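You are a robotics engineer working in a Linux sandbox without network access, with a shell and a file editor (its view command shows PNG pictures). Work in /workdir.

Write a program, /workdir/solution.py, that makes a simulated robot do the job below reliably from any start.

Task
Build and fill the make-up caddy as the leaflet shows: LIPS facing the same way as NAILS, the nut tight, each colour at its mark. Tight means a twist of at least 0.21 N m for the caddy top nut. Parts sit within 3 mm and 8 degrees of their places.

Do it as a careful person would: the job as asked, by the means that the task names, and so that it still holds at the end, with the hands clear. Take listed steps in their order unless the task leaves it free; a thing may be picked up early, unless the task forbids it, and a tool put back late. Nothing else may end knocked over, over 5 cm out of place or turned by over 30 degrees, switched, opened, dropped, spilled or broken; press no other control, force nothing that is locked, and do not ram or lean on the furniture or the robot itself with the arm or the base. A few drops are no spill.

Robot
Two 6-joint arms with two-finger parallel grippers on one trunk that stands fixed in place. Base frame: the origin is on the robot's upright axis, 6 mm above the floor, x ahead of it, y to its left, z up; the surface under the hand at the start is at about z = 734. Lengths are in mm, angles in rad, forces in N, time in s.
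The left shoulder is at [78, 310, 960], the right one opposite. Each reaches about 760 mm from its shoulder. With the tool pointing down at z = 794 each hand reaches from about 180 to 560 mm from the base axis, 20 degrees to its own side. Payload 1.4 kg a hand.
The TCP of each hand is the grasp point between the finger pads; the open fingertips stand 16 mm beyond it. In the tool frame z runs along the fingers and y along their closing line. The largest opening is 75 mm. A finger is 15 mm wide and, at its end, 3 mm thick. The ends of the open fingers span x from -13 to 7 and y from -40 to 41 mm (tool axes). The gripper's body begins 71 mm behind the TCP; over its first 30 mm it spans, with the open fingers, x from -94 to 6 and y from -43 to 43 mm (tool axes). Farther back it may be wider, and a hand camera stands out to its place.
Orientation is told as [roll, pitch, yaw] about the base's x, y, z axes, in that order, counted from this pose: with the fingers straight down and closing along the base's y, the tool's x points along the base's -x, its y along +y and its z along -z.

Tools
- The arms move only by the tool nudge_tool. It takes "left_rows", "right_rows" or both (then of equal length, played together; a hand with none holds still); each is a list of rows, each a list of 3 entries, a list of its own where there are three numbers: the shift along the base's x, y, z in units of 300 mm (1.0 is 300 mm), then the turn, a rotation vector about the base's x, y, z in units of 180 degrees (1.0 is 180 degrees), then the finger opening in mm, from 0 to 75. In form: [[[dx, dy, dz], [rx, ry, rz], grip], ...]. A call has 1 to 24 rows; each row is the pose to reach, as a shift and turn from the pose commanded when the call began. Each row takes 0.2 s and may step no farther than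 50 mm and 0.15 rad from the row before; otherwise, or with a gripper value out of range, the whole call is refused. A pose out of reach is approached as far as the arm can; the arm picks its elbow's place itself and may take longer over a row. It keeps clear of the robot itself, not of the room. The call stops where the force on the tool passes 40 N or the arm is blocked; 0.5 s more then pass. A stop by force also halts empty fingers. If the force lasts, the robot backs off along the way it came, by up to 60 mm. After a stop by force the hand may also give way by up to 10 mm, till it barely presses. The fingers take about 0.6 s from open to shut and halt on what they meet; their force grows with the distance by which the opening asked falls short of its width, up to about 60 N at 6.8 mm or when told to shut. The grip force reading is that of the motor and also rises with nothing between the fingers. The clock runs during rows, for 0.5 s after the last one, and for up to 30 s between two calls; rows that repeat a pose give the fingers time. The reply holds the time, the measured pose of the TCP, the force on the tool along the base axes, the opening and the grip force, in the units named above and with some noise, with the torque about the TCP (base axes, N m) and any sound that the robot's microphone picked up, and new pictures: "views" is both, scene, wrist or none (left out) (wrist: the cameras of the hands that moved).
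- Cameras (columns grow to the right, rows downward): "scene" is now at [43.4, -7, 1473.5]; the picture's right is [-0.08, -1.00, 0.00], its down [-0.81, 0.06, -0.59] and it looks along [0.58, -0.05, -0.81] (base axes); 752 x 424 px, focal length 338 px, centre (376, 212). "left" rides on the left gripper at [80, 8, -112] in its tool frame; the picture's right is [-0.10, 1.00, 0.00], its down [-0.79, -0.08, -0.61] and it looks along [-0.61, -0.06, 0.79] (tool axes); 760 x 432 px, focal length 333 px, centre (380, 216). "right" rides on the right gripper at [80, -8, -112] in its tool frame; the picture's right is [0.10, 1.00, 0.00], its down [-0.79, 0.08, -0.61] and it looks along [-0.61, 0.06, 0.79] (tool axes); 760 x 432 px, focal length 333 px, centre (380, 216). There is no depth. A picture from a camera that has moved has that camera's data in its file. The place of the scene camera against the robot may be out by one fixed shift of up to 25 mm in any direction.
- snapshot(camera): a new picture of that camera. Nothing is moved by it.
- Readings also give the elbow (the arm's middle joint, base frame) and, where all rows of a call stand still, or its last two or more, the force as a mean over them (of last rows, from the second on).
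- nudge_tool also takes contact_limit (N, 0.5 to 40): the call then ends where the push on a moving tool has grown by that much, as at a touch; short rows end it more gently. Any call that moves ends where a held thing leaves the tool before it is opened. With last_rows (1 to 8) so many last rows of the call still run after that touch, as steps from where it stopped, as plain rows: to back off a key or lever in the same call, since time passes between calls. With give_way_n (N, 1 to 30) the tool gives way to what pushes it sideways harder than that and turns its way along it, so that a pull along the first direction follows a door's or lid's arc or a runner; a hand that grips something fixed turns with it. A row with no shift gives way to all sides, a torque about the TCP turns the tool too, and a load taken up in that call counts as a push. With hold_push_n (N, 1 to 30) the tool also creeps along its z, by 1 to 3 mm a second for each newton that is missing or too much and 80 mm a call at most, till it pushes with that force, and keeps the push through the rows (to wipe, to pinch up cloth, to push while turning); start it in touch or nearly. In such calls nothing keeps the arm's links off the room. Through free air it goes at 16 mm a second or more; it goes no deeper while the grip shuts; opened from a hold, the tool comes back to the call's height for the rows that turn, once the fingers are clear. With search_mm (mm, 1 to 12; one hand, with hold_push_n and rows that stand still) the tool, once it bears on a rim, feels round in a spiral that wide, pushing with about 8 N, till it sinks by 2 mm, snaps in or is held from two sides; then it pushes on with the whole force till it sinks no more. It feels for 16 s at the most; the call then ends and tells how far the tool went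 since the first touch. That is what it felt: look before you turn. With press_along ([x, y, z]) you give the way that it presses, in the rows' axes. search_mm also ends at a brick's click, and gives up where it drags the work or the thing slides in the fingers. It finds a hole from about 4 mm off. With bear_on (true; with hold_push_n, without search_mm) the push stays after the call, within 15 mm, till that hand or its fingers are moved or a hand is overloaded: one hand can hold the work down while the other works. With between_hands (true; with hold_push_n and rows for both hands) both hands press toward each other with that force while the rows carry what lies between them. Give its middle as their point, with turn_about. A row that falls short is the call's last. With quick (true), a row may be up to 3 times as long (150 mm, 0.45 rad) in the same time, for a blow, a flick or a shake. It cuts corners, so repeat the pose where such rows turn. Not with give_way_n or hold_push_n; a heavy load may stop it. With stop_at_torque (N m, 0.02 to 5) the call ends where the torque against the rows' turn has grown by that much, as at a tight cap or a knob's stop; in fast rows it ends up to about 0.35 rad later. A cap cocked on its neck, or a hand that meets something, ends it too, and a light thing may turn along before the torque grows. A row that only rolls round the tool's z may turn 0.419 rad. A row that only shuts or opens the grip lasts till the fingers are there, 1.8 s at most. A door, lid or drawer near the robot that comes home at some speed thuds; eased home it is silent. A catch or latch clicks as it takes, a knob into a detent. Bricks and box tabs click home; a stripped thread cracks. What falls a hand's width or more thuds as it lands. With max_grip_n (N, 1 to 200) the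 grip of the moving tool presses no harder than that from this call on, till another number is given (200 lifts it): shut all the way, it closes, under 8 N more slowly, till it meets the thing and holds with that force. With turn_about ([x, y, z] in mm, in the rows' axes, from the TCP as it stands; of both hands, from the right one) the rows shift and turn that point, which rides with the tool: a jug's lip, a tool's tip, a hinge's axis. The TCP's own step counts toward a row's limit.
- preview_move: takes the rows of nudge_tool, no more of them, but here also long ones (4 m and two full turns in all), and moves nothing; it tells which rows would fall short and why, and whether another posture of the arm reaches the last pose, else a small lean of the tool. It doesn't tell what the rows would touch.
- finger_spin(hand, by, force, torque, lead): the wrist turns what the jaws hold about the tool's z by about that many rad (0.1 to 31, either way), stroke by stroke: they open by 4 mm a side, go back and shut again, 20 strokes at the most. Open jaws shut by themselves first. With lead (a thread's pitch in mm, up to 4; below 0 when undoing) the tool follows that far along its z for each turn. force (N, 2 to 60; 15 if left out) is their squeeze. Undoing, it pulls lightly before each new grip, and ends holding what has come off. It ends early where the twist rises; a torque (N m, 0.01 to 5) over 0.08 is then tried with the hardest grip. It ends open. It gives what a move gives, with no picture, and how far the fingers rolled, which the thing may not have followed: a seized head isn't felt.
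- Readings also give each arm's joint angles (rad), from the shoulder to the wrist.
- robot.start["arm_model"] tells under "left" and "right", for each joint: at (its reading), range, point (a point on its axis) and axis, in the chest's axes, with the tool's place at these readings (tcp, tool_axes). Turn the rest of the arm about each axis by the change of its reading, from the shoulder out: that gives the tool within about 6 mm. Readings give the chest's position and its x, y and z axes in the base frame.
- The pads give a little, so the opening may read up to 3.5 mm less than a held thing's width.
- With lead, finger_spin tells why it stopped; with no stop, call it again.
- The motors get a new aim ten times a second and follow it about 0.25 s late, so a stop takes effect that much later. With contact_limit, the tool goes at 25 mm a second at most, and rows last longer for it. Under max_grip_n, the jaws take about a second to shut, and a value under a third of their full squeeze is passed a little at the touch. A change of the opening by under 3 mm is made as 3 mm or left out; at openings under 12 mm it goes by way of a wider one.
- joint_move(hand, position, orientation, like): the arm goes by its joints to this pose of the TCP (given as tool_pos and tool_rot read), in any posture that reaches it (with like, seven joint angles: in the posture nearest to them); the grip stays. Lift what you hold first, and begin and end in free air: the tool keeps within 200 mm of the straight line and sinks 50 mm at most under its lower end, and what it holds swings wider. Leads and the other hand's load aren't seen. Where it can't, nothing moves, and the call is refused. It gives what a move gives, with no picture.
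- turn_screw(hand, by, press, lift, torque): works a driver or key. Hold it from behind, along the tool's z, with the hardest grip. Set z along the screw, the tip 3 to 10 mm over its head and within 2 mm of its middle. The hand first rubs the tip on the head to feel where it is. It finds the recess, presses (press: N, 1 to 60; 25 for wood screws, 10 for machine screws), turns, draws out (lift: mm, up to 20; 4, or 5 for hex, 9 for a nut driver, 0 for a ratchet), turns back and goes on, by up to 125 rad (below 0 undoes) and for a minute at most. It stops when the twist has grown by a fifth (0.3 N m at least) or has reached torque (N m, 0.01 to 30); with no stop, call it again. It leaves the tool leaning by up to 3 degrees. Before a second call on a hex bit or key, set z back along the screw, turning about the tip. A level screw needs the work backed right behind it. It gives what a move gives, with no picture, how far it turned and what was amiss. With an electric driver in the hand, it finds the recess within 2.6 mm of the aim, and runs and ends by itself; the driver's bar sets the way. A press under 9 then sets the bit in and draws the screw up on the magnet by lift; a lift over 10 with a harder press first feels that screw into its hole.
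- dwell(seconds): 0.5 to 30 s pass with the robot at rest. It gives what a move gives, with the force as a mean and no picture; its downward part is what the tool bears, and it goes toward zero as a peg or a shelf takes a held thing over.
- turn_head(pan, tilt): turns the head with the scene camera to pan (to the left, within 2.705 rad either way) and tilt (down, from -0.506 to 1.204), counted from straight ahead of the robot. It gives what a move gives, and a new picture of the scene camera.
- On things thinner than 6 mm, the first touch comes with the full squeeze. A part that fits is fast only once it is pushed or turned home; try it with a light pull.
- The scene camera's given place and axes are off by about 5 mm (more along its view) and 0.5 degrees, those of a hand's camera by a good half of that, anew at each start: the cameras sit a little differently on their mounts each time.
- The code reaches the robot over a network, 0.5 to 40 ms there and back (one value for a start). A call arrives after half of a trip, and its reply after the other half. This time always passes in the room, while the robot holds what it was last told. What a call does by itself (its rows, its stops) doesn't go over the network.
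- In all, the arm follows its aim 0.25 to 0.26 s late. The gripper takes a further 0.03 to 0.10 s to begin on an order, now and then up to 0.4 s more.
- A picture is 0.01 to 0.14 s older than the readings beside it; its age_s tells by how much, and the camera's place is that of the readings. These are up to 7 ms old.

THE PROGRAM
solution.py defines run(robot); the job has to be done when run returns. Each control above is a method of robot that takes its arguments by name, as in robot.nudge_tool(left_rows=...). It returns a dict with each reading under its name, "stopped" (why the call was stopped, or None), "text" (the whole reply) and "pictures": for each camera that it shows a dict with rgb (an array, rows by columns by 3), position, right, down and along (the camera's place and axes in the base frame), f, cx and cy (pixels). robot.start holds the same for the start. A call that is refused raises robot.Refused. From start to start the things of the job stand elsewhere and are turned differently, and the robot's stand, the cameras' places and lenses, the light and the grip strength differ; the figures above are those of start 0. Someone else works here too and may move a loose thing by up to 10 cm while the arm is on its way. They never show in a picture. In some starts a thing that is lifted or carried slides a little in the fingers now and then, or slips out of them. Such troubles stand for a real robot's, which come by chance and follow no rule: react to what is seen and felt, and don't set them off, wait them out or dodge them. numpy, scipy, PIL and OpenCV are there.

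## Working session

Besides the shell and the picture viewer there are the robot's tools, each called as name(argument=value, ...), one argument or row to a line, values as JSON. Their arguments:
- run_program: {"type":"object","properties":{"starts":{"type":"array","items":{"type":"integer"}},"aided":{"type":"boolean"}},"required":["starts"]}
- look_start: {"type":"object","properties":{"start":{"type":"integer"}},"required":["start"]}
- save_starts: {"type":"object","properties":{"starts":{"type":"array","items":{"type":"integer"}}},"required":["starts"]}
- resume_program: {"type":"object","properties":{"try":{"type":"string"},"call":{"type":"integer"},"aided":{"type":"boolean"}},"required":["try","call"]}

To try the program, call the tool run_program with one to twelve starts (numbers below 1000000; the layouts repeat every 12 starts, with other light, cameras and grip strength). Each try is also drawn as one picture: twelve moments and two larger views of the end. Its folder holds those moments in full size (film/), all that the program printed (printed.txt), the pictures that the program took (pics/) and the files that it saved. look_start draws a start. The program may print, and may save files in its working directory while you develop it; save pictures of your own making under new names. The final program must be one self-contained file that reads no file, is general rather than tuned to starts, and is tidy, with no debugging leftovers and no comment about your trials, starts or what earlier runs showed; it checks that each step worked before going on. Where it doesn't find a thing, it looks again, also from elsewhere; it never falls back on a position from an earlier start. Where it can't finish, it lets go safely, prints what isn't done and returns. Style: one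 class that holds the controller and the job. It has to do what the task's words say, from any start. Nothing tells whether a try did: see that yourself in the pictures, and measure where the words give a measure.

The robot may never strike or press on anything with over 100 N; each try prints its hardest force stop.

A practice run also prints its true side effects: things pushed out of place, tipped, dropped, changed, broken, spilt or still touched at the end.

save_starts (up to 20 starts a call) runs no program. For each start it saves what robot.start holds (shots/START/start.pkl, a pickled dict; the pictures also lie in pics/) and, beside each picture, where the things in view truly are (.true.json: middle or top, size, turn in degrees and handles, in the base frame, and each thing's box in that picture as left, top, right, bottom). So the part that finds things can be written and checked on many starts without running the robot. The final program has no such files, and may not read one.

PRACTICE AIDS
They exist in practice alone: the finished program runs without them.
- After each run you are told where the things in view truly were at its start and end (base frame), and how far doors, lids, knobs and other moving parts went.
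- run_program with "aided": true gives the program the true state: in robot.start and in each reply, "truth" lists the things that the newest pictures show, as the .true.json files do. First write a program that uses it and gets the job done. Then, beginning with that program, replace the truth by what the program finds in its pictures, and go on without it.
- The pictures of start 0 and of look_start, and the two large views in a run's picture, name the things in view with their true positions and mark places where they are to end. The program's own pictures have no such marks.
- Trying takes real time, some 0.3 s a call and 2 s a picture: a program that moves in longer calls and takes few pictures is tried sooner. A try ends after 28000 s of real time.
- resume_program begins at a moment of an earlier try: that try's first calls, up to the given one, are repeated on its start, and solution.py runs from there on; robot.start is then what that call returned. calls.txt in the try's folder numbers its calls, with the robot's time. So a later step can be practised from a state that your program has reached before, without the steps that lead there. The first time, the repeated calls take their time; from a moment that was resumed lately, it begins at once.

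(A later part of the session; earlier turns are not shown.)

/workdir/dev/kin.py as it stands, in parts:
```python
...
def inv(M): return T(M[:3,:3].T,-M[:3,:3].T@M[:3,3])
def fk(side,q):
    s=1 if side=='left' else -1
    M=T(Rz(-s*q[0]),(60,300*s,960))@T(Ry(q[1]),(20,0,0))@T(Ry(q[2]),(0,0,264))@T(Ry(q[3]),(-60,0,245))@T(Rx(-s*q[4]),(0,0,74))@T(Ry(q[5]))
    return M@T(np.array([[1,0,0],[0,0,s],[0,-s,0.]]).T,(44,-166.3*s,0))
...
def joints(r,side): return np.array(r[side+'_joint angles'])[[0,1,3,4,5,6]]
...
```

View /workdir/v/a.png

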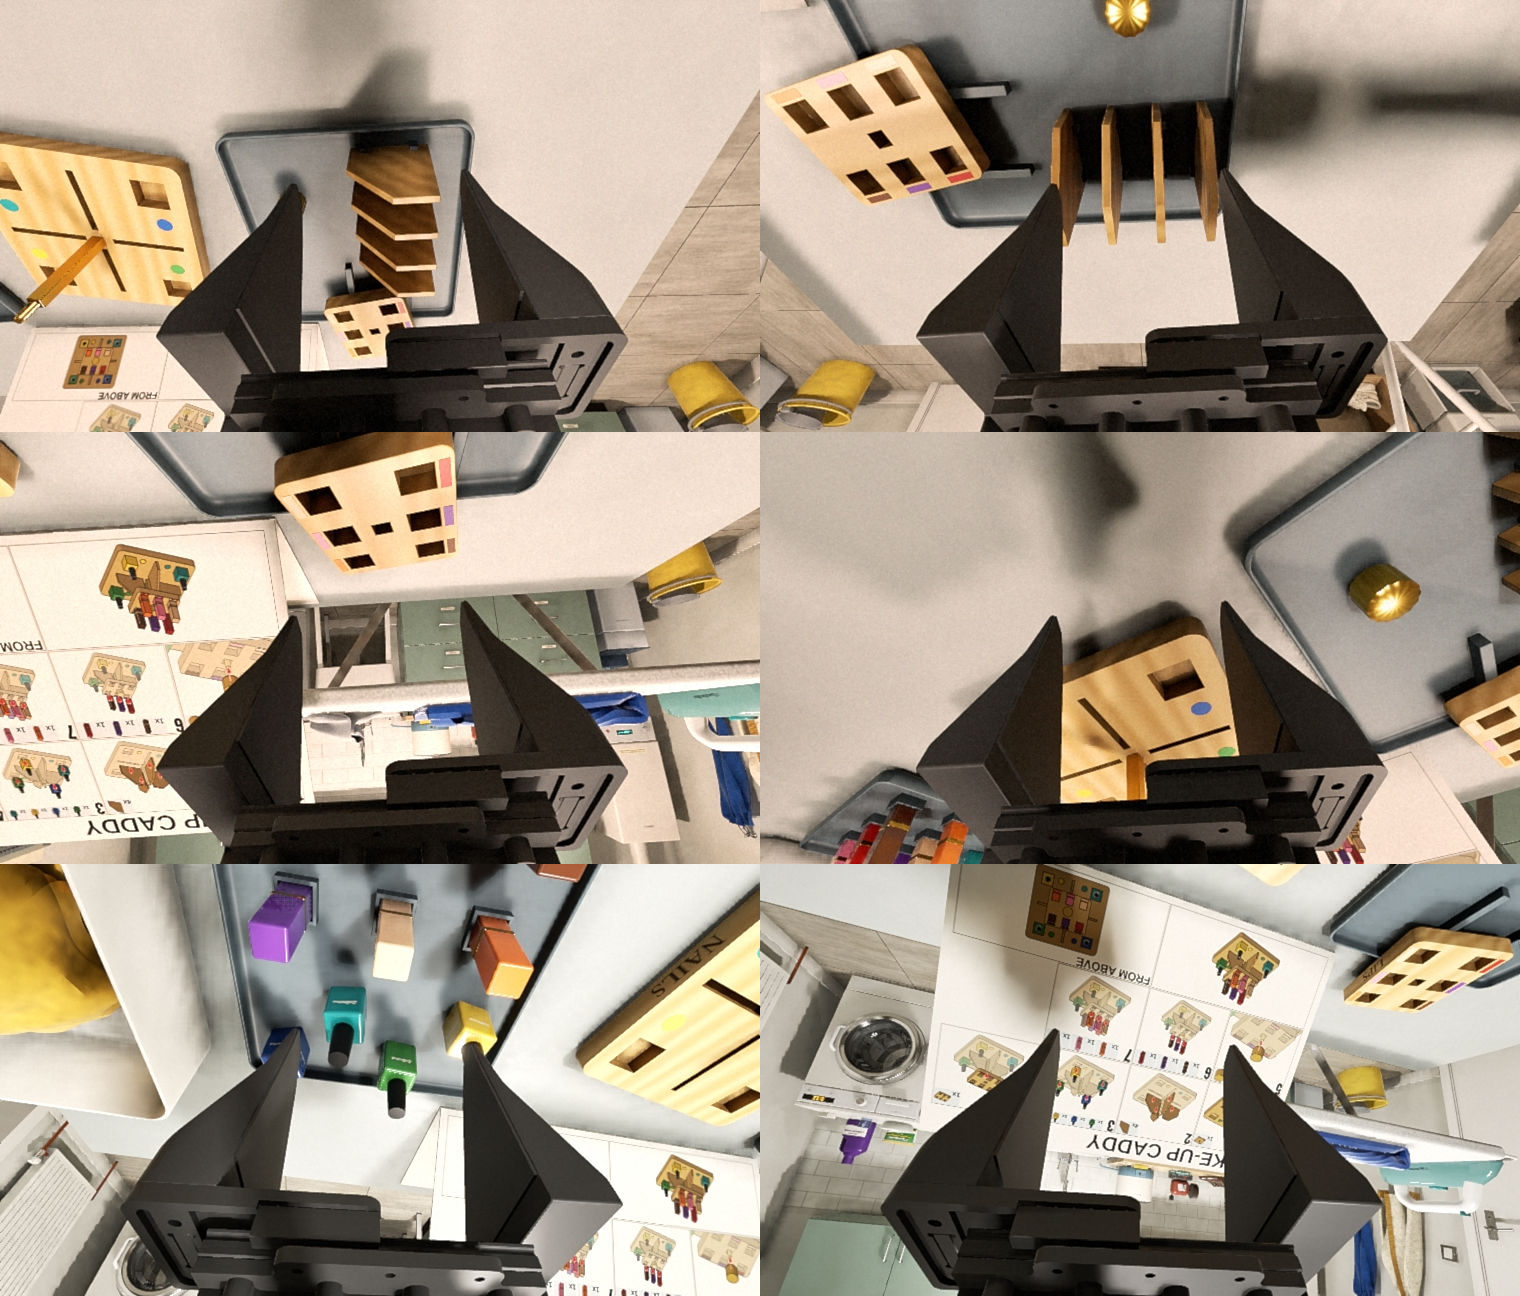

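```bash
mkdir -p /workdir/dev/src && cd /workdir/dev/src && df -h /workdir | tail -1 && cat > p1.py <<'EOF'
"""Builds and fills the make-up caddy.

Known outlines are fitted to the pictures. One Kalman filter holds the poses of the things
together with the errors of the arms and cameras, so every look also calibrates the robot.
The base is drawn within reach of both hands; then the parts go in, in the leaflet's order.
Poses are 4 x 4 matrices, twists are [shift, rotation vector]; mm, rad, N.
"""
import math
from functools import lru_cache
from itertools import product
from types import SimpleNamespace as Record

import cv2
import numpy as np
from scipy.linalg import block_diag
from scipy.optimize import linear_sum_assignment
from scipy.spatial.transform import Rotation

# ---------------------------------------------------------------- poses

X, Y, Z = 0, 1, 2
UP = np.array([0.0, 0.0, 1.0])
IDENTITY = np.eye(4)
DOWN = np.diag([-1.0, 1.0, -1.0, 1.0])
DEG = math.pi / 180
QUARTER = math.pi / 2
norm = np.linalg.norm


def unit(v):
    return v / np.maximum(norm(v, axis=-1, keepdims=True), 1e-12)


def wrap(angle, period=2 * math.pi):
    return (angle + period / 2) % period - period / 2


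def shift(x=0.0, y=0.0, z=0.0):
    pose = np.eye(4)
    pose[:3, 3] = x, y, z
    return pose


def turn(axis, angle):
    pose = np.eye(4)
    i, j = (axis + 1) % 3, (axis + 2) % 3
    pose[i, i] = pose[j, j] = math.cos(angle)
    pose[j, i], pose[i, j] = math.sin(angle), -math.sin(angle)
    return pose


def from_twist(twist):
    """The pose of a twist, or the poses of an array of them."""
    twist = np.array(twist, float)
    pose = np.tile(IDENTITY, twist.shape[:-1] + (1, 1))
    pose[..., :3, :3] = Rotation.from_rotvec(twist[..., 3:]).as_matrix()
    pose[..., :3, 3] = twist[..., :3]
    return pose


def to_twist(pose):
    return np.r_[pose[:3, 3], Rotation.from_matrix(pose[:3, :3]).as_rotvec()]


def turn_about(point, rotation):
    return from_twist(np.r_[point, rotation]) @ shift(*-np.asarray(point))


def inverse(pose):
    result = np.eye(4)
    result[:3, :3] = pose[:3, :3].T
    result[:3, 3] = -pose[:3, 3] @ pose[:3, :3]
    return result


def apply(pose, points):
    return points @ pose[:3, :3].T + pose[:3, 3]


def adjoint(pose):
    """Carries a small twist from a pose's own axes into its parent's."""
    result = np.zeros((6, 6))
    result[:3, :3] = result[3:, 3:] = pose[:3, :3]
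    result[:3, 3:] = np.cross(pose[:3, 3], pose[:3, :3].T).T
    return result


def yaw_of(pose):
    return math.atan2(pose[1, 0], pose[0, 0])


def tilt_of(pose):
    return math.acos(min(1.0, max(-1.0, pose[2, 2])))


def spread(sigma, axes=IDENTITY):
    """The covariance of a twist with these deviations in the frame axes."""
    root = adjoint(axes) * sigma
    return root @ root.T


# ---------------------------------------------------------------- the arms
# side is 1 for the left arm and -1 for the right one; poses count from the arm's first joint.

SIDES = {"left": 1, "right": -1}
JOINT_RANGE = np.array([[-2.58, -1.53, 0.42, -1.535, 0.2, -2.059], [3.01, 2.05, 3.0, 1.535, 2.94, 2.059]])
JOINT_STIFFNESS = np.array([80.0, 80.0, 80.0, 12.0, 10.0, 10.0])  # N m / rad
JOINT_FRICTION = np.array([5.0, 11.0, 8.0, 10.0, 10.0, 9.0]) / 1000  # lag behind the command
JOINT_PLAY = np.array([3.0, 0.5, 0.2, 0.5, 1.2, 0.8]) / 1000
JOINT_FLEX = np.array([0.0, 0.7, 0.0, 7.0, 15.0, 5.0]) / 1000  # rad / N m, not in the readings
JOINT_ERROR = np.array([20.0, 10.0, 14.0, 55.0, 30.0, 35.0]) / 1000
LINK_MASS = np.array([0.0, 1.5, 1.0, 0.47, 0.4, 0.7])
UPPER_ARM, FOREARM, FOREARM_BEND = 264.0, math.hypot(60, 245), math.atan2(60, 245)


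def shoulder_pose(side):
    return shift(60, 300 * side, 960)


def arm_chain(side, q):
    """The tool's pose, and a point on and the direction of each joint's axis."""
    links = (((0, 0, 0), Z, -side), ((20, 0, 0), Y, 1), ((0, 0, UPPER_ARM), Y, 1),
             ((-60, 0, 245), Y, 1), ((0, 0, 74), X, -side), ((0, 0, 0), Y, 1))
    pose, points, axes = IDENTITY, [], []
    for (offset, axis, sense), angle in zip(links, q):
        pose = pose @ shift(*offset) @ turn(axis, sense * angle)
        points.append(pose[:3, 3])
        axes.append(sense * pose[:3, axis])
    return pose @ shift(44, -166.3 * side) @ turn(X, side * QUARTER), np.array(points), np.array(axes)


def arm_jacobian(side, q):
    _, points, axes = arm_chain(side, q)
    return np.c_[np.cross(points, axes), axes].T


def arm_joints(side, pose):
    """The joint angles for a tool pose, or None if it is too far."""
    wrist = pose[:3, 3] - 44 * pose[:3, X] - 166.3 * pose[:3, Z]
    heading = math.atan2(wrist[Y], wrist[X])
    local = turn(Z, -heading) @ pose
    swing = math.acos(min(1.0, max(-1.0, -side * local[Y, Z])))
    pitch = math.atan2(local[X, Z], local[Z, Z]) % (2 * math.pi)
    out = math.hypot(wrist[X], wrist[Y]) - 20 - 74 * math.sin(pitch)
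    up = wrist[Z] - 74 * math.cos(pitch)
    cosine = (out ** 2 + up ** 2 - UPPER_ARM ** 2 - FOREARM ** 2) / (2 * UPPER_ARM * FOREARM)
    if abs(cosine) > 1:
        return None
    bend = math.acos(cosine)
    shoulder = math.atan2(out, up) - math.atan2(FOREARM * math.sin(bend), UPPER_ARM + FOREARM * cosine)
    elbow = bend + FOREARM_BEND
    x = (turn(X, side * swing) @ turn(Y, -pitch) @ local)[:3, X]
    return np.array([-side * heading, shoulder, elbow, pitch - shoulder - elbow, swing,
                     math.atan2(-x[Z], x[X])])


def arm_sag(side, q):
    """How far the arm's weight bends each joint beyond its reading."""
    tool, points, axes = arm_chain(side, q)
    centres = np.vstack([(points[:-1] + points[1:]) / 2, apply(tool, np.array([-34, 0, -96]))])
    outer = np.triu(np.ones((6, 6))) * LINK_MASS
    lever = outer @ centres - outer.sum(1)[:, None] * points
    return JOINT_FLEX * 9.81e-3 * (lever[:, X] * axes[:, Y] - lever[:, Y] * axes[:, X])


def read_joints(reply, name):
    """The joint readings, sharpened by the finer readings of the tool's and the elbow's place."""
    side = SIDES[name]
    q = np.array(reply[name + "_joint angles"], float)[[0, 1, 3, 4, 5, 6]]
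    tool, points, axes = arm_chain(side, q)
    origin = shoulder_pose(side)[:3, 3]
    rotation = Rotation.from_euler("xyz", reply[name + "_tool_rot"]).as_matrix() @ DOWN[:3, :3]
    slope = np.vstack([np.eye(6) / 0.001, np.cross(axes, tool[:3, 3] - points).T / 0.1, axes.T / 0.001,
                       np.cross(axes, points[2] - points).T * (np.arange(6) < 2) / 0.1])
    miss = np.r_[np.zeros(6), (reply[name + "_tool_pos"] - origin - tool[:3, 3]) / 0.1,
                 Rotation.from_matrix(rotation @ tool[:3, :3].T).as_rotvec() / 0.001,
                 (reply[name + "_elbow"] - origin - points[2]) / 0.1]
    return q + np.linalg.lstsq(slope, miss, rcond=None)[0]


def pointing(point, yaw, tilt=0.0):
    """A tool pose at point, its fingers tilted from straight down toward the heading yaw."""
    return shift(*point) @ turn(Z, yaw) @ turn(Y, -tilt) @ DOWN


def camera_pose(picture):
    pose = shift(*picture["position"])
    u, _, v = np.linalg.svd(np.array([picture["right"], picture["down"], picture["along"]]).T)
    pose[:3, :3] = u @ v
    return pose


def finger_section(z):
    """A finger's back edge (its front edge is at x = 7) and its thickness at this z of the tool."""
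    return (np.interp(z, [-60, -36, 0, 16], [-94, -51, -18.5, -4]),
            np.interp(z, [-56, -12, 16], [27, 7.6, 3]))


@lru_cache(maxsize=None)
def hand_balls(side, gap):
    """The hand as balls [x, y, z, radius] in the tool's frame."""
    balls = []
    for z in (16, 11, 6, 0, -7, -15, -24, -34, -45):
        back, thickness = finger_section(z)
        for x, y, sign in product(np.linspace(back, 7, 2 + int((7 - back) / 10)), (0, thickness), (1, -1)):
            balls.append((x, sign * (gap / 2 + y), z, 0))
    half = max(48, gap / 2 + 27) - 10
    balls += [(x, y, z, 10) for x, y, z in product(np.linspace(-84, -3, 5), np.linspace(-half, half, 6),
                                                   (-62, -80, -98))]
    balls += [(-44, 0, z, 45) for z in (-125, -165)]
    balls += [(89, 8 * side, -123, 22), (60, 8 * side, -135, 16), (30, 8 * side, -130, 16)]
    return np.array(balls)

EOF
cat > p2.py <<'EOF'

# ---------------------------------------------------------------- the things
# Each has its origin in the middle of its foot. NAILS and LIPS face -y; a divider's low end is +x.

BASE_TOP, POST_TOP, STUD_TOP = 22.2, 106.5, 123.4
TIER_TOP, TRAY_FLOOR, RAIL_TOP = 17.7, 6.0, 18.0
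VARNISH_POCKETS = {"green": (70, 68), "blue": (-70, 68), "yellow": (70, -68), "teal": (-70, -68)}
LIPSTICK_POCKETS = {"brown": (40, 29), "purple": (0, 29), "red": (-40, 29),
                    "orange": (40, -29), "pink": (0, -29), "beige": (-40, -29)}
# Hue and its tolerance in degrees, then the ranges of saturation and of brightness (table = 1).
COLOURS = {"wood": (36, 14, 0.14, 0.85, 0.12, 9), "brass": (42, 14, 0.3, 1.1, 0.1, 9),
           "tray": (205, 180, -1, 0.5, 0.05, 0.72), "green": (120, 35, 0.2, 1.1, 0.08, 9),
           "blue": (222, 18, 0.3, 1.1, 0.08, 9), "yellow": (51, 12, 0.35, 1.1, 0.2, 9),
           "teal": (178, 20, 0.25, 1.1, 0.1, 9), "brown": (19, 12, 0.35, 1.1, 0.08, 1.0),
           "purple": (280, 25, 0.25, 1.1, 0.1, 9), "red": (0, 11, 0.5, 1.1, 0.15, 9),
           "orange": (26, 16, 0.5, 1.1, 0.25, 9), "pink": (335, 17, 0.18, 0.75, 0.25, 9),
           "beige": (29, 15, 0.14, 0.55, 0.3, 9)}


def rectangle(width, depth, x=0.0, y=0.0):
    return np.array([[1, 1], [-1, 1], [-1, -1], [1, -1]]) * [width / 2, depth / 2] + [x, y]


def ring(radius, x=0.0, y=0.0, corners=16):
    angles = np.arange(corners) * 2 * math.pi / corners
    return np.c_[x + radius * np.cos(angles), y + radius * np.sin(angles)]


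def rounded(width, depth, radius):
    centres = rectangle(width - 2 * radius, depth - 2 * radius)
    return np.vstack([np.roll(ring(radius, *c), -4 * k, 0)[:5] for k, c in enumerate(centres)])


def level(polygon, z):
    return np.c_[polygon, np.full(len(polygon), z)]


def solid(low, high, bevel=0.0, foot=1.0, painted=True):
    """A convex body between two polygons, grown by bevel; foot weighs the edges of the lower one."""
    low_next, high_next = np.roll(low, -1, 0), np.roll(high, -1, 0)
    sides, up = unit(np.cross(low_next - low, high - low)), unit(high.mean(0) - low.mean(0))
    edges, skin = [], []
    for i, side in enumerate(sides):
        edges += [(low[i], high[i], sides[i - 1], side, bevel, 1.0),
                  (high[i], high_next[i], up, side, bevel, 1.0),
                  (low[i], low_next[i], -up, side, bevel, foot)]
        for a, b in product((0.25, 0.75), (0.2, 0.5, 0.8)) if len(low) < 6 else [(0.5, 0.3 + i % 2 * 0.4)]:
            below, above = low[i] + a * (low_next[i] - low[i]), high[i] + a * (high_next[i] - high[i])
            skin += [np.r_[below + b * (above - below) + bevel * side, side],
                     np.r_[above + b * (high.mean(0) - above) + bevel * up, up],
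                     np.r_[below + b * (low.mean(0) - below) - bevel * up, -up]]
    normals, corners = np.vstack([sides, up, -up]), np.vstack([low, high])
    offsets = (normals * np.vstack([low, high[0], low[0]])).sum(1) + bevel
    body = Record(normals=normals, offsets=offsets, centre=corners.mean(0),
                  radius=norm(corners - corners.mean(0), axis=1).max() + 2 * bevel)
    return edges, skin if painted else [], [body]


def prism(polygon, bottom, top, **options):
    return solid(level(polygon, bottom), level(polygon, top), **options)


def drawing(polygon, z, weight=1.0):
    """A closed line on a top face."""
    points = level(polygon, z)
    return [(a, b, UP, UP, 0.0, weight) for a, b in zip(points, np.roll(points, -1, 0))], [], []


def edge_samples(edges, step):
    rows = []
    for a, b, first, second, bevel, weight in edges:
        count = max(1, int(norm(b - a) / step)) if weight else 0
        rows += [np.r_[a + (b - a) * (i + 0.5) / count, (b - a) / count, first, second, bevel, weight]
                 for i in range(count)]
    rows = np.array(rows, np.float32)
    cosine = (rows[:, 6:9] * rows[:, 9:12]).sum(1)
    return Record(points=rows[:, :3], along=rows[:, 3:6], first=rows[:, 6:9], second=rows[:, 9:12],
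                  bevel=rows[:, 12:13], weight=rows[:, 13], sharp=(cosine < 0.85) | (cosine > 0.9999))


def make_shape(pieces, step, boxes=(), turns=1, spots=()):
    """boxes (x, y, width, depth, bottom, top) bound it; its outline repeats turns times round z."""
    edges, skin, bodies = (sum((piece[k] for piece in pieces), []) for k in range(3))
    fine = edge_samples(edges, step)
    low, high = (fine.points - fine.bevel).min(0), (fine.points + fine.bevel).max(0)
    boxes = np.array([(x, y, (a + b) / 2, w / 2, d / 2, (b - a) / 2) for x, y, w, d, a, b in boxes])
    return Record(fine=fine, coarse=edge_samples(edges, 3.5 * step), skin=np.reshape(skin, (-1, 6)),
                  bodies=bodies, boxes=boxes, turns=turns, spots=spots, size=float(norm(high - low)),
                  centre=bodies[0].centre if bodies else (low + high) / 2)


def base_shape():
    spots = [(colour, (np.sign(x) * 33.63, np.sign(y) * 73.5, BASE_TOP))
             for colour, (x, y) in VARNISH_POCKETS.items()]
    pieces = [prism(rounded(210, 200, 11.8), 2.6, BASE_TOP, foot=0.3),
              prism(rectangle(8.2, 8.2), BASE_TOP, POST_TOP - 1.9, bevel=1.9, foot=0, painted=False),
              prism(ring(3.85, corners=12), POST_TOP, STUD_TOP, foot=0, painted=False)]
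    pieces += [drawing(rectangle(31.29, 31.29, *at), BASE_TOP) for at in VARNISH_POCKETS.values()]
    pieces += [drawing(ring(8, *at[:2], corners=12), BASE_TOP, 0.5) for _, at in spots]
    for at in (50, -50):
        pieces += [drawing(rectangle(72.8, 6.55, x=at), BASE_TOP), drawing(rectangle(6.55, 72.8, y=at), BASE_TOP)]
    return make_shape(pieces, 5, [(0, 0, 210, 200, 0, BASE_TOP), (0, 0, 12, 12, 0, STUD_TOP)], 4, spots)


def tier_shape():
    spots = [(colour, (x, np.sign(y) * 44.7, TIER_TOP)) for colour, (x, y) in LIPSTICK_POCKETS.items()]
    pieces = [prism(rounded(120.7, 100.5, 8.5), 0.33, TIER_TOP, foot=0.5),
              drawing(rectangle(12.23, 12.23), TIER_TOP)]
    pieces += [drawing(rectangle(20.67, 20.67, *at), TIER_TOP) for at in LIPSTICK_POCKETS.values()]
    pieces += [drawing(rectangle(21.5, 5.7, *at[:2]), TIER_TOP, 0.2) for _, at in spots]
    return make_shape(pieces, 3.3, [(0, 0, 120, 100, 0, 18)], 2, spots)


def divider_shape():
    face = np.array([[-35, 0, 1], [35, 0, 1], [35, 0, 39.27], [-3.1, 0, 83.7], [-35, 0, 83.7]])
    steps = [(-17, 0, 38, 6, 0, 85), (7, 0, 10, 6, 0, 76), (18, 0, 12, 6, 0, 64), (30, 0, 12, 6, 0, 50)]
    return make_shape([solid(face + [0, 2.22, 0], face - [0, 2.22, 0], bevel=0.97)], 2.5, steps)


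def varnish_shape():
    return make_shape([prism(rectangle(23.6, 23.6), 3.2, 37.2, bevel=3.2),
                       solid(level(ring(8.25), 42), level(ring(7), 74.07), foot=0.5, painted=False)],
                      2.2, [(0, 0, 30, 30, 0, 41), (0, 0, 15, 15, 0, 74)], 4)


def lipstick_shape():
    return make_shape([prism(rectangle(16.6, 16.6), 1.7, 72.7, bevel=1.7, foot=0.5)], 2.2,
                      [(0, 0, 20, 20, 0, 74.4)], 4)


def nut_shape():
    return make_shape([prism(ring(13.3, corners=24), 4.4, 23.85, bevel=0.56, foot=0.5)], 2.5,
                      [(0, 0, 26, 26, 0, 24.4)], 24)


def tray_shape():
    rims = [(x, 0, 8, 268, 0, 14) for x in (110, -110)] + [(0, y, 228, 8, 0, 14) for y in (130, -130)]
    edges, skin, _ = prism(rounded(228, 268, 14), 2, 13)
    return make_shape([(edges, [point for point in skin if point[5] > 0.9], [])], 6,
                      rims + [(0, 0, 228, 268, 0, TRAY_FLOOR)], 2)


def finger_shape(gap, camera_y):
    """The edges of the fingers that the hand's camera sees."""
    front = np.array([[6.54, 3.45, 12], [6.62, 5, 3], [6.48, 6.5, -5], [6.86, 7.61, -12], [6.86, 10.59, -19],
                      [6.9, 14.32, -28], [6.95, 17.63, -36], [6.88, 21.06, -44]])
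    back = np.array([[-9.5, 0, 10], [-18.31, 0.08, 0], [-29.51, 0.94, -12], [-40.42, 1.68, -24],
                     [-50.21, 2.18, -36]])
    tip = np.array([[7, 0.2, 15.05], [7, 2.2, 15.05]])
    edges = []
    for sign in (1, -1):
        for line, weight in ((front, 1), (tip, 3), (back, gap / 2 - sign * camera_y > 8)):
            line = (line + [0, gap / 2, 0]) * [1, sign, 1]
            edges += [(a, b, -UP, -UP, 0.0, weight) for a, b in zip(line, line[1:])]
    shape = make_shape([(edges, [], [])], 2.5)
    shape.coarse = shape.fine
    return shape

EOF
cat > p3.py <<'EOF'

# ---------------------------------------------------------------- pictures
# Here all poses are in the camera's frame. A blocker is a (pose, shape) that may hide something.

DIRECTIONS = 8
DEPTH_CELL = 3


def make_view(picture):
    rgb = np.asarray(picture["rgb"], np.float32)[..., :3]
    soft = cv2.GaussianBlur(rgb, (0, 0), 1.0)
    some = soft[::4, ::4].reshape(-1, 3) + 1
    pale = some[(some.min(1) > 0.72 * some.max(1)) & (some.max(1) > 90) & (some.max(1) < 250)]
    white = np.median(pale, axis=0) if len(pale) > 200 else np.full(3, 190, np.float32)
    covered = np.ones(rgb.shape[:2], np.uint8)
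    covered[3:-3, 3:-3] = 0
    return Record(f=float(picture["f"]), centre=np.array([picture["cx"], picture["cy"]], np.float32) - 0.5,
                  rgb=cv2.GaussianBlur(rgb, (0, 0), 0.6), soft=soft, white=white, covered=covered,
                  hsv=cv2.cvtColor(soft / white, cv2.COLOR_RGB2HSV), distances=None, colours={})


def project(view, points):
    return points[..., :2] / np.maximum(points[..., 2:], 1) * view.f + view.centre


def project_along(view, points, along):
    z = np.maximum(points[..., 2:], 1)
    return (along[..., :2] - points[..., :2] / z * along[..., 2:]) * (view.f / z)


def pixel_index(view, pixels):
    rows, columns = view.covered.shape
    return (np.clip(pixels[..., 1] + 0.5, 0, rows - 1).astype(int),
            np.clip(pixels[..., 0] + 0.5, 0, columns - 1).astype(int))


def pixel_rays(view, rows, columns):
    return np.c_[(np.c_[columns.ravel(), rows.ravel()] - view.centre) / view.f, np.ones(rows.size)]


def cover_hand(view, tool, gap):
    """Marks the pixels that the hand itself fills."""
    half = max(48, gap / 2 + 27)
    parts = [list(product((7, -60), (half, -half), (-52, -100)))]
    for sign, levels in product((1, -1), ((15.5, -12), (-12, -56))):
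        parts.append([(x, sign * (gap / 2 + y), z) for z in levels
                      for x, y in ((7, 0), (7, finger_section(z)[1]), (max(finger_section(z)[0], -70), 0))])
    mask = np.zeros_like(view.covered)
    for part in parts:
        pixels = project(view, apply(tool, np.array(part, float)))
        cv2.fillConvexPoly(mask, cv2.convexHull(pixels.round().astype(np.int32)), 1)
    view.covered |= cv2.dilate(mask, np.ones((7, 7), np.uint8))


def colour_map(view, colour):
    """How well each pixel matches a colour, from 0 to 1."""
    if colour not in view.colours:
        hue, tolerance, pale, deep, dark, bright = COLOURS[colour]
        h, s, v = cv2.split(view.hsv)
        inside = np.minimum.reduce([(tolerance - np.abs(wrap(h - hue, 360))) / 6, (s - pale) / 0.08,
                                    (deep - s) / 0.1, (v - dark) / 0.05, (bright - v) / 0.1])
        view.colours[colour] = np.clip(inside + 0.5, 0, 1)
    return view.colours[colour]


def edge_distances(view):
    """For each direction, every pixel's distance to the nearest edge that runs that way."""
    if view.distances is None:
        slopes = [cv2.Sobel(view.soft, cv2.CV_32F, *order) for order in ((1, 0), (0, 1))]
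        channel = (slopes[0] ** 2 + slopes[1] ** 2).argmax(2)[..., None]
        dx, dy = (np.take_along_axis(slope, channel, 2)[..., 0] for slope in slopes)
        edges = cv2.Canny(dx.astype(np.int16), dy.astype(np.int16), 20, 40, L2gradient=True) > 0
        direction = np.arctan2(dx, -dy) * DIRECTIONS / math.pi
        view.distances = np.array([
            cv2.distanceTransform((~edges | (np.abs(wrap(direction - k, DIRECTIONS)) > 1)).astype(np.uint8),
                                  cv2.DIST_L2, 3) for k in range(DIRECTIONS)])
    return view.distances


def first_hit(blockers, rays):
    """The multiple of each ray at which it first meets a blocker."""
    nearest, directions = np.full(len(rays), np.inf), unit(rays)
    for pose, shape in blockers:
        eye = inverse(pose)[:3, 3]
        for body in shape.bodies:
            centre = apply(pose, body.centre)
            near = np.flatnonzero(centre @ centre - (directions @ centre) ** 2 < body.radius ** 2)
            if len(near):
                rate = rays[near] @ (pose[:3, :3] @ body.normals.T) + 1e-12
                crossing = (body.offsets - body.normals @ eye) / rate
                enter, leave = np.where(rate < 0, crossing, 0).max(1), np.where(rate > 0, crossing, np.inf).min(1)
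                nearest[near] = np.minimum(nearest[near], np.where(enter < leave, enter, np.inf))
    return nearest


def depth_map(view, blockers):
    """How far each pixel sees before it meets a blocker or the hand."""
    height, width = view.covered.shape
    rows, columns = np.mgrid[1:height + 1:DEPTH_CELL, 1:width + 1:DEPTH_CELL]
    depth = first_hit(blockers, pixel_rays(view, rows, columns)).reshape(rows.shape)
    depth = depth.repeat(DEPTH_CELL, 0).repeat(DEPTH_CELL, 1)[:height, :width]
    return np.where(view.covered, -np.inf, depth)


def rate_poses(view, shape, colour, poses, scale, depth):
    """How well many poses agree with the edges (to within scale pixels) and the colour."""
    edges, skin, rates = shape.coarse, shape.skin.astype(np.float32), []
    corners = edges.points + edges.bevel * unit(edges.first + edges.second)
    for batch in np.array_split(poses.astype(np.float32), 1 + len(poses) // 300):
        axes, places = batch[:, :3, :3].transpose(0, 2, 1), batch[:, None, :3, 3]
        eyes = -(axes * places).sum(2)
        first, second = (eyes @ n.T > (edges.points * n).sum(1) for n in (edges.first, edges.second))
        points = corners @ axes + places
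        along = project_along(view, points, edges.along @ axes)
        weight = ((first ^ second) | (first & edges.sharp)) * edges.weight * np.hypot(along[..., 0], along[..., 1])
        direction = np.rint(np.arctan2(along[..., 1], along[..., 0]) * (DIRECTIONS / math.pi)).astype(int)
        index = pixel_index(view, project(view, points))
        match = 1 / (1 + (edge_distances(view)[(direction % DIRECTIONS,) + index] / scale) ** 2)
        rate = (weight * np.where(points[..., Z] < depth[index] + 3, match, 0.35)).sum(1) / (weight.sum(1) + 1e-6)
        if colour:
            points = skin[:, :3] @ axes + places
            index = pixel_index(view, project(view, points))
            weight = np.maximum(eyes @ skin[:, 3:].T - (skin[:, :3] * skin[:, 3:]).sum(1), 0)
            match = np.where(points[..., Z] < depth[index] + 3, colour_map(view, colour)[index], 0.5)
            rate += 0.5 * (weight * match).sum(1) / (weight.sum(1) + 1e-6)
        rates.append(rate)
    return np.concatenate(rates)


def pixel_slopes(view, pose, points, normals):
    """How far points of a shape move along normals of the picture for a twist of the shape."""
    seen = apply(pose, points)
    z = np.maximum(seen[:, 2:], 20)
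    slope = view.f * np.c_[normals / z, -(normals * seen[:, :2]).sum(1, keepdims=True) / z ** 2] @ pose[:3, :3]
    return np.c_[slope, np.cross(points, slope)]


def outline(view, shape, pose, blockers=()):
    """The edge points of a shape that the camera sees, and what share of all of them these are."""
    edges = shape.fine
    sight = unit(inverse(pose)[:3, 3] - edges.points)
    first, second = (sight * edges.first).sum(1), (sight * edges.second).sum(1)
    rim = first * second < 0
    outward, across = unit(edges.first + edges.second), unit(np.cross(sight, edges.along))
    across *= np.sign((across * outward).sum(1, keepdims=True))
    points = edges.points + edges.bevel * np.where(rim[:, None], across, outward)
    keep = rim | ((np.minimum(first, second) > 0.12) & edges.sharp)
    weight = (edges.weight * np.where(rim | (edges.bevel[:, 0] == 0), 1, 0.1))[keep]
    points = points[keep]
    seen = apply(pose, points)
    pixels, along = project(view, seen), project_along(view, seen, edges.along[keep] @ pose[:3, :3].T)
    keep = (seen[:, Z] > 20) & (view.covered[pixel_index(view, pixels)] == 0)
    keep[keep] = first_hit(blockers, seen[keep]) > 0.99
    length = norm(along[keep], axis=1)
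    return Record(points=points[keep], pixels=pixels[keep], normals=unit(along[keep])[:, ::-1] * [1, -1],
                  weight=weight[keep] * np.minimum(length / 4, 1), length=weight[keep] @ length,
                  share=weight[keep].sum() / (weight.sum() + 1e-6))


def edge_peaks(view, line, reach):
    """The offsets and strengths of the three strongest edges across each point of an outline."""
    steps = np.arange(-reach - 1, reach + 1.01, 0.5)
    profile = 0
    for aside in (-1.5, 0, 1.5):
        start = line.pixels + aside * line.normals[:, ::-1] * [1, -1]
        at = (start[:, None] + steps[:, None] * line.normals[:, None]).astype(np.float32)
        profile = profile + cv2.remap(view.rgb, at, None, cv2.INTER_CUBIC, borderMode=cv2.BORDER_REPLICATE) / 3
    slope = norm(profile[:, 2:] - profile[:, :-2], axis=2)
    before, here, after = slope[:, :-2], slope[:, 1:-1], slope[:, 2:]
    strength = np.where((here >= before) & (here > after) & (here > 6), here, 0)
    offset = steps[2:-2] + np.clip(0.25 * (before - after) / np.minimum(before - 2 * here + after, -1e-6), -1, 1)
    best = np.argsort(-strength, axis=1)[:, :3]
    return np.take_along_axis(offset, best, 1), np.minimum(np.take_along_axis(strength, best, 1) / 20, 1)


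def visible_skin(view, shape, pose, blockers):
    """The pixels of a shape's painted faces, with weights."""
    points = apply(pose, shape.skin[:, :3])
    index = pixel_index(view, project(view, points))
    facing = -(unit(points) * (shape.skin[:, 3:] @ pose[:3, :3].T)).sum(1)
    return index, np.maximum(facing - 0.1, 0) * (view.covered[index] == 0) * (first_hit(blockers, points) > 0.99)


def refine(view, shape, colour, expected, prior, pose, blockers):
    """Draws a shape from pose onto the nearest edges. Gives None if too little of it shows."""
    stiffness = np.linalg.inv(prior)
    for scales in ((2.5, 2.0, 1.5), (1.2, 1.0, 0.8), (0.6, 0.6, 0.6)):
        line = outline(view, shape, pose, blockers)
        if line.length < 30:
            return None
        offsets, strengths = edge_peaks(view, line, round(2 * scales[0] + 1))
        for scale in scales:
            moved = ((project(view, apply(pose, line.points)) - line.pixels) * line.normals).sum(1)
            pull = strengths / (1 + ((offsets - moved[:, None]) / scale) ** 2) ** 2
            pick = np.arange(len(pull)), pull.argmax(1)
            miss, weight = offsets[pick] - moved, line.weight * pull[pick] / 0.35 ** 2
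            slopes = pixel_slopes(view, pose, line.points, line.normals)
            information = slopes.T @ (slopes * weight[:, None])
            force = slopes.T @ (weight * miss) - stiffness @ to_twist(inverse(expected) @ pose)
            pose = pose @ from_twist(np.linalg.solve(information + stiffness, force))
    twist = to_twist(inverse(expected) @ pose)
    edges = line.weight @ (np.minimum(2 * strengths[pick], 1) / (1 + (miss / 0.9) ** 4)) / line.weight.sum()
    paint = 1.0
    if colour:
        index, weight = visible_skin(view, shape, pose, blockers)
        paint = (weight @ colour_map(view, colour)[index] + 0.3) / (weight.sum() + 0.5)
    surprise = math.sqrt(twist @ stiffness @ twist)
    return Record(pose=pose, twist=twist, information=information, edges=edges, paint=paint, share=line.share,
                  length=line.length, surprise=surprise,
                  quality=edges - max(0.0, 0.7 - paint) - 0.004 * surprise ** 2)


def fit_shape(view, shape, colour, expected, prior, blockers, depth=None):
    """The best fit near the expected pose; a wide prior is first searched with a swarm of poses."""
    line = outline(view, shape, expected, blockers)
    if line.length < 30:
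        return None
    slopes = pixel_slopes(view, expected, line.points, line.normals)
    metric, stiffness = slopes.T @ slopes / len(slopes), np.linalg.inv(prior)
    scale = math.sqrt(np.trace(metric @ prior))
    starts = [np.zeros(6)]
    if scale > 1.5:
        random = np.random.default_rng(0)
        depth = depth_map(view, blockers) if depth is None else depth
        swarm = random.standard_normal((int(min(120 * scale, 3000)), 6)) @ np.linalg.cholesky(prior).T * 1.3
        scale = min(max(scale / 3, 2.0), 12.0)
        while True:
            rates = rate_poses(view, shape, colour, expected @ from_twist(swarm), scale, depth)
            swarm = swarm[np.argsort(0.003 * ((swarm @ stiffness) * swarm).sum(1) - rates)]
            if scale < 1.2:
                break
            jitter = np.linalg.cholesky(np.linalg.inv(3 * stiffness + 3 * metric / scale ** 2))
            swarm = np.vstack([swarm[:25], swarm[:25].repeat(14, 0) + random.standard_normal((350, 6)) @ jitter.T])
            scale *= 0.75
        while len(swarm) and len(starts) < 3:
            starts.append(swarm[0])
            apart = swarm - swarm[0]
            swarm = swarm[((apart @ metric) * apart).sum(1) > 2.5 ** 2]
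    fits = [refine(view, shape, colour, expected, prior, expected @ from_twist(start), blockers) for start in starts]
    return max(filter(None, fits), key=lambda fit: fit.quality, default=None)


def spot_match(view, shape, pose):
    """How many of a shape's colour marks show their colour."""
    return sum(colour_map(view, colour)[pixel_index(view, project(view, apply(pose, np.array(at))))]
               for colour, at in shape.spots if colour in ("green", "blue", "teal", "purple", "red", "pink"))

EOF
cd /workdir && cat > dev/t1.py <<'EOF'
import sys;sys.path.insert(0,'dev')
exec(''.join(open(f'dev/src/p{i}.py').read() for i in (1,2,3)))
import kin,pickle,time
for h,s in SIDES.items():
    q=np.array([.3,.4,1.2,.5,1.2,.7]);M=shoulder_pose(s)@arm_chain(s,q)[0];print(np.abs(M-kin.fk(h,q)).max(),arm_joints(s,arm_chain(s,q)[0])-q,arm_sag(s,q))
    d=pickle.load(open('shots/3/start.pkl','rb'));q=read_joints(d,h);print(q-kin.joints(d,h),to_twist(inverse(shoulder_pose(s)@arm_chain(s,q)[0])@camera_pose(d['pictures'][h])))
for f in(base_shape,tier_shape,divider_shape,varnish_shape,lipstick_shape,nut_shape,tray_shape):
    s=f();print(f.__name__,len(s.fine.points),len(s.coarse.points),len(s.skin),s.size,s.centre)
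print([k for k in d])
EOF
python3 dev/t1.py
```

```text
/dev/vda        252G  2.5G   79G   4% /
1.1368683772161603e-13 [-1.66533454e-16  1.66533454e-16 -4.44089210e-16  4.44089210e-16
 -2.22044605e-16 -2.22044605e-16] [-0.          0.00667907  0.          0.00829222  0.00163691 -0.00023898]
[-1.45158054e-04  3.10421677e-04 -5.09954024e-04 -5.21191507e-04
  9.78829900e-05  3.00541822e-05] [  81.41129347    7.15546961 -110.6604249    -0.49615867   -0.54911552
    1.60342054]
1.1368683772161603e-13 [-1.66533454e-16  1.66533454e-16 -4.44089210e-16  4.44089210e-16
 -2.22044605e-16 -2.22044605e-16] [ 0.          0.00667907  0.          0.00829222  0.00163691 -0.00023898]
[ 2.67969674e-04 -7.77070682e-04 -1.08692954e-03  7.35006536e-05
 -8.51320936e-05  1.23809867e-04] [  80.04526152   -6.63532151 -110.70601014   -0.5324454    -0.48577713
    1.4167529 ]
base_shape 760 280 60 314.1538391113281 [-2.84217094e-15 -3.19744231e-15  1.24000000e+01]
tier_shape 596 164 60 158.0204315185547 [-8.88178420e-16 -7.10542736e-16  9.01500000e+00]
divider_shape 227 65 90 111.26544189453125 [-6.2000000e-01 -8.8817842e-17  4.1734000e+01]
varnish_shape 396 136 72 85.3602066040039 [ 0.   0.  20.2]
lipstick_shape 184 52 72 79.594970703125 [ 0.   0.  37.2]
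nut_shape 216 96 72 44.27100372314453 [-5.92118946e-16  3.70074342e-17  1.41250000e+01]
tray_shape 344 132 20 352.0355224609375 [0.  0.  7.5]
['stopped', 'text', 't', 'left_tool_pos', 'left_tool_rot', 'left_contact_force', 'left_ft_torque', 'left_finger_gap', 'left_grip_force', 'left_joint angles', 'left_elbow', 'right_tool_pos', 'right_tool_rot', 'right_contact_force', 'right_ft_torque', 'right_finger_gap', 'right_grip_force', 'right_joint angles', 'right_elbow', 'chest position', 'chest axes', 'head pan, tilt', 'pictures', 'arm_model']
```

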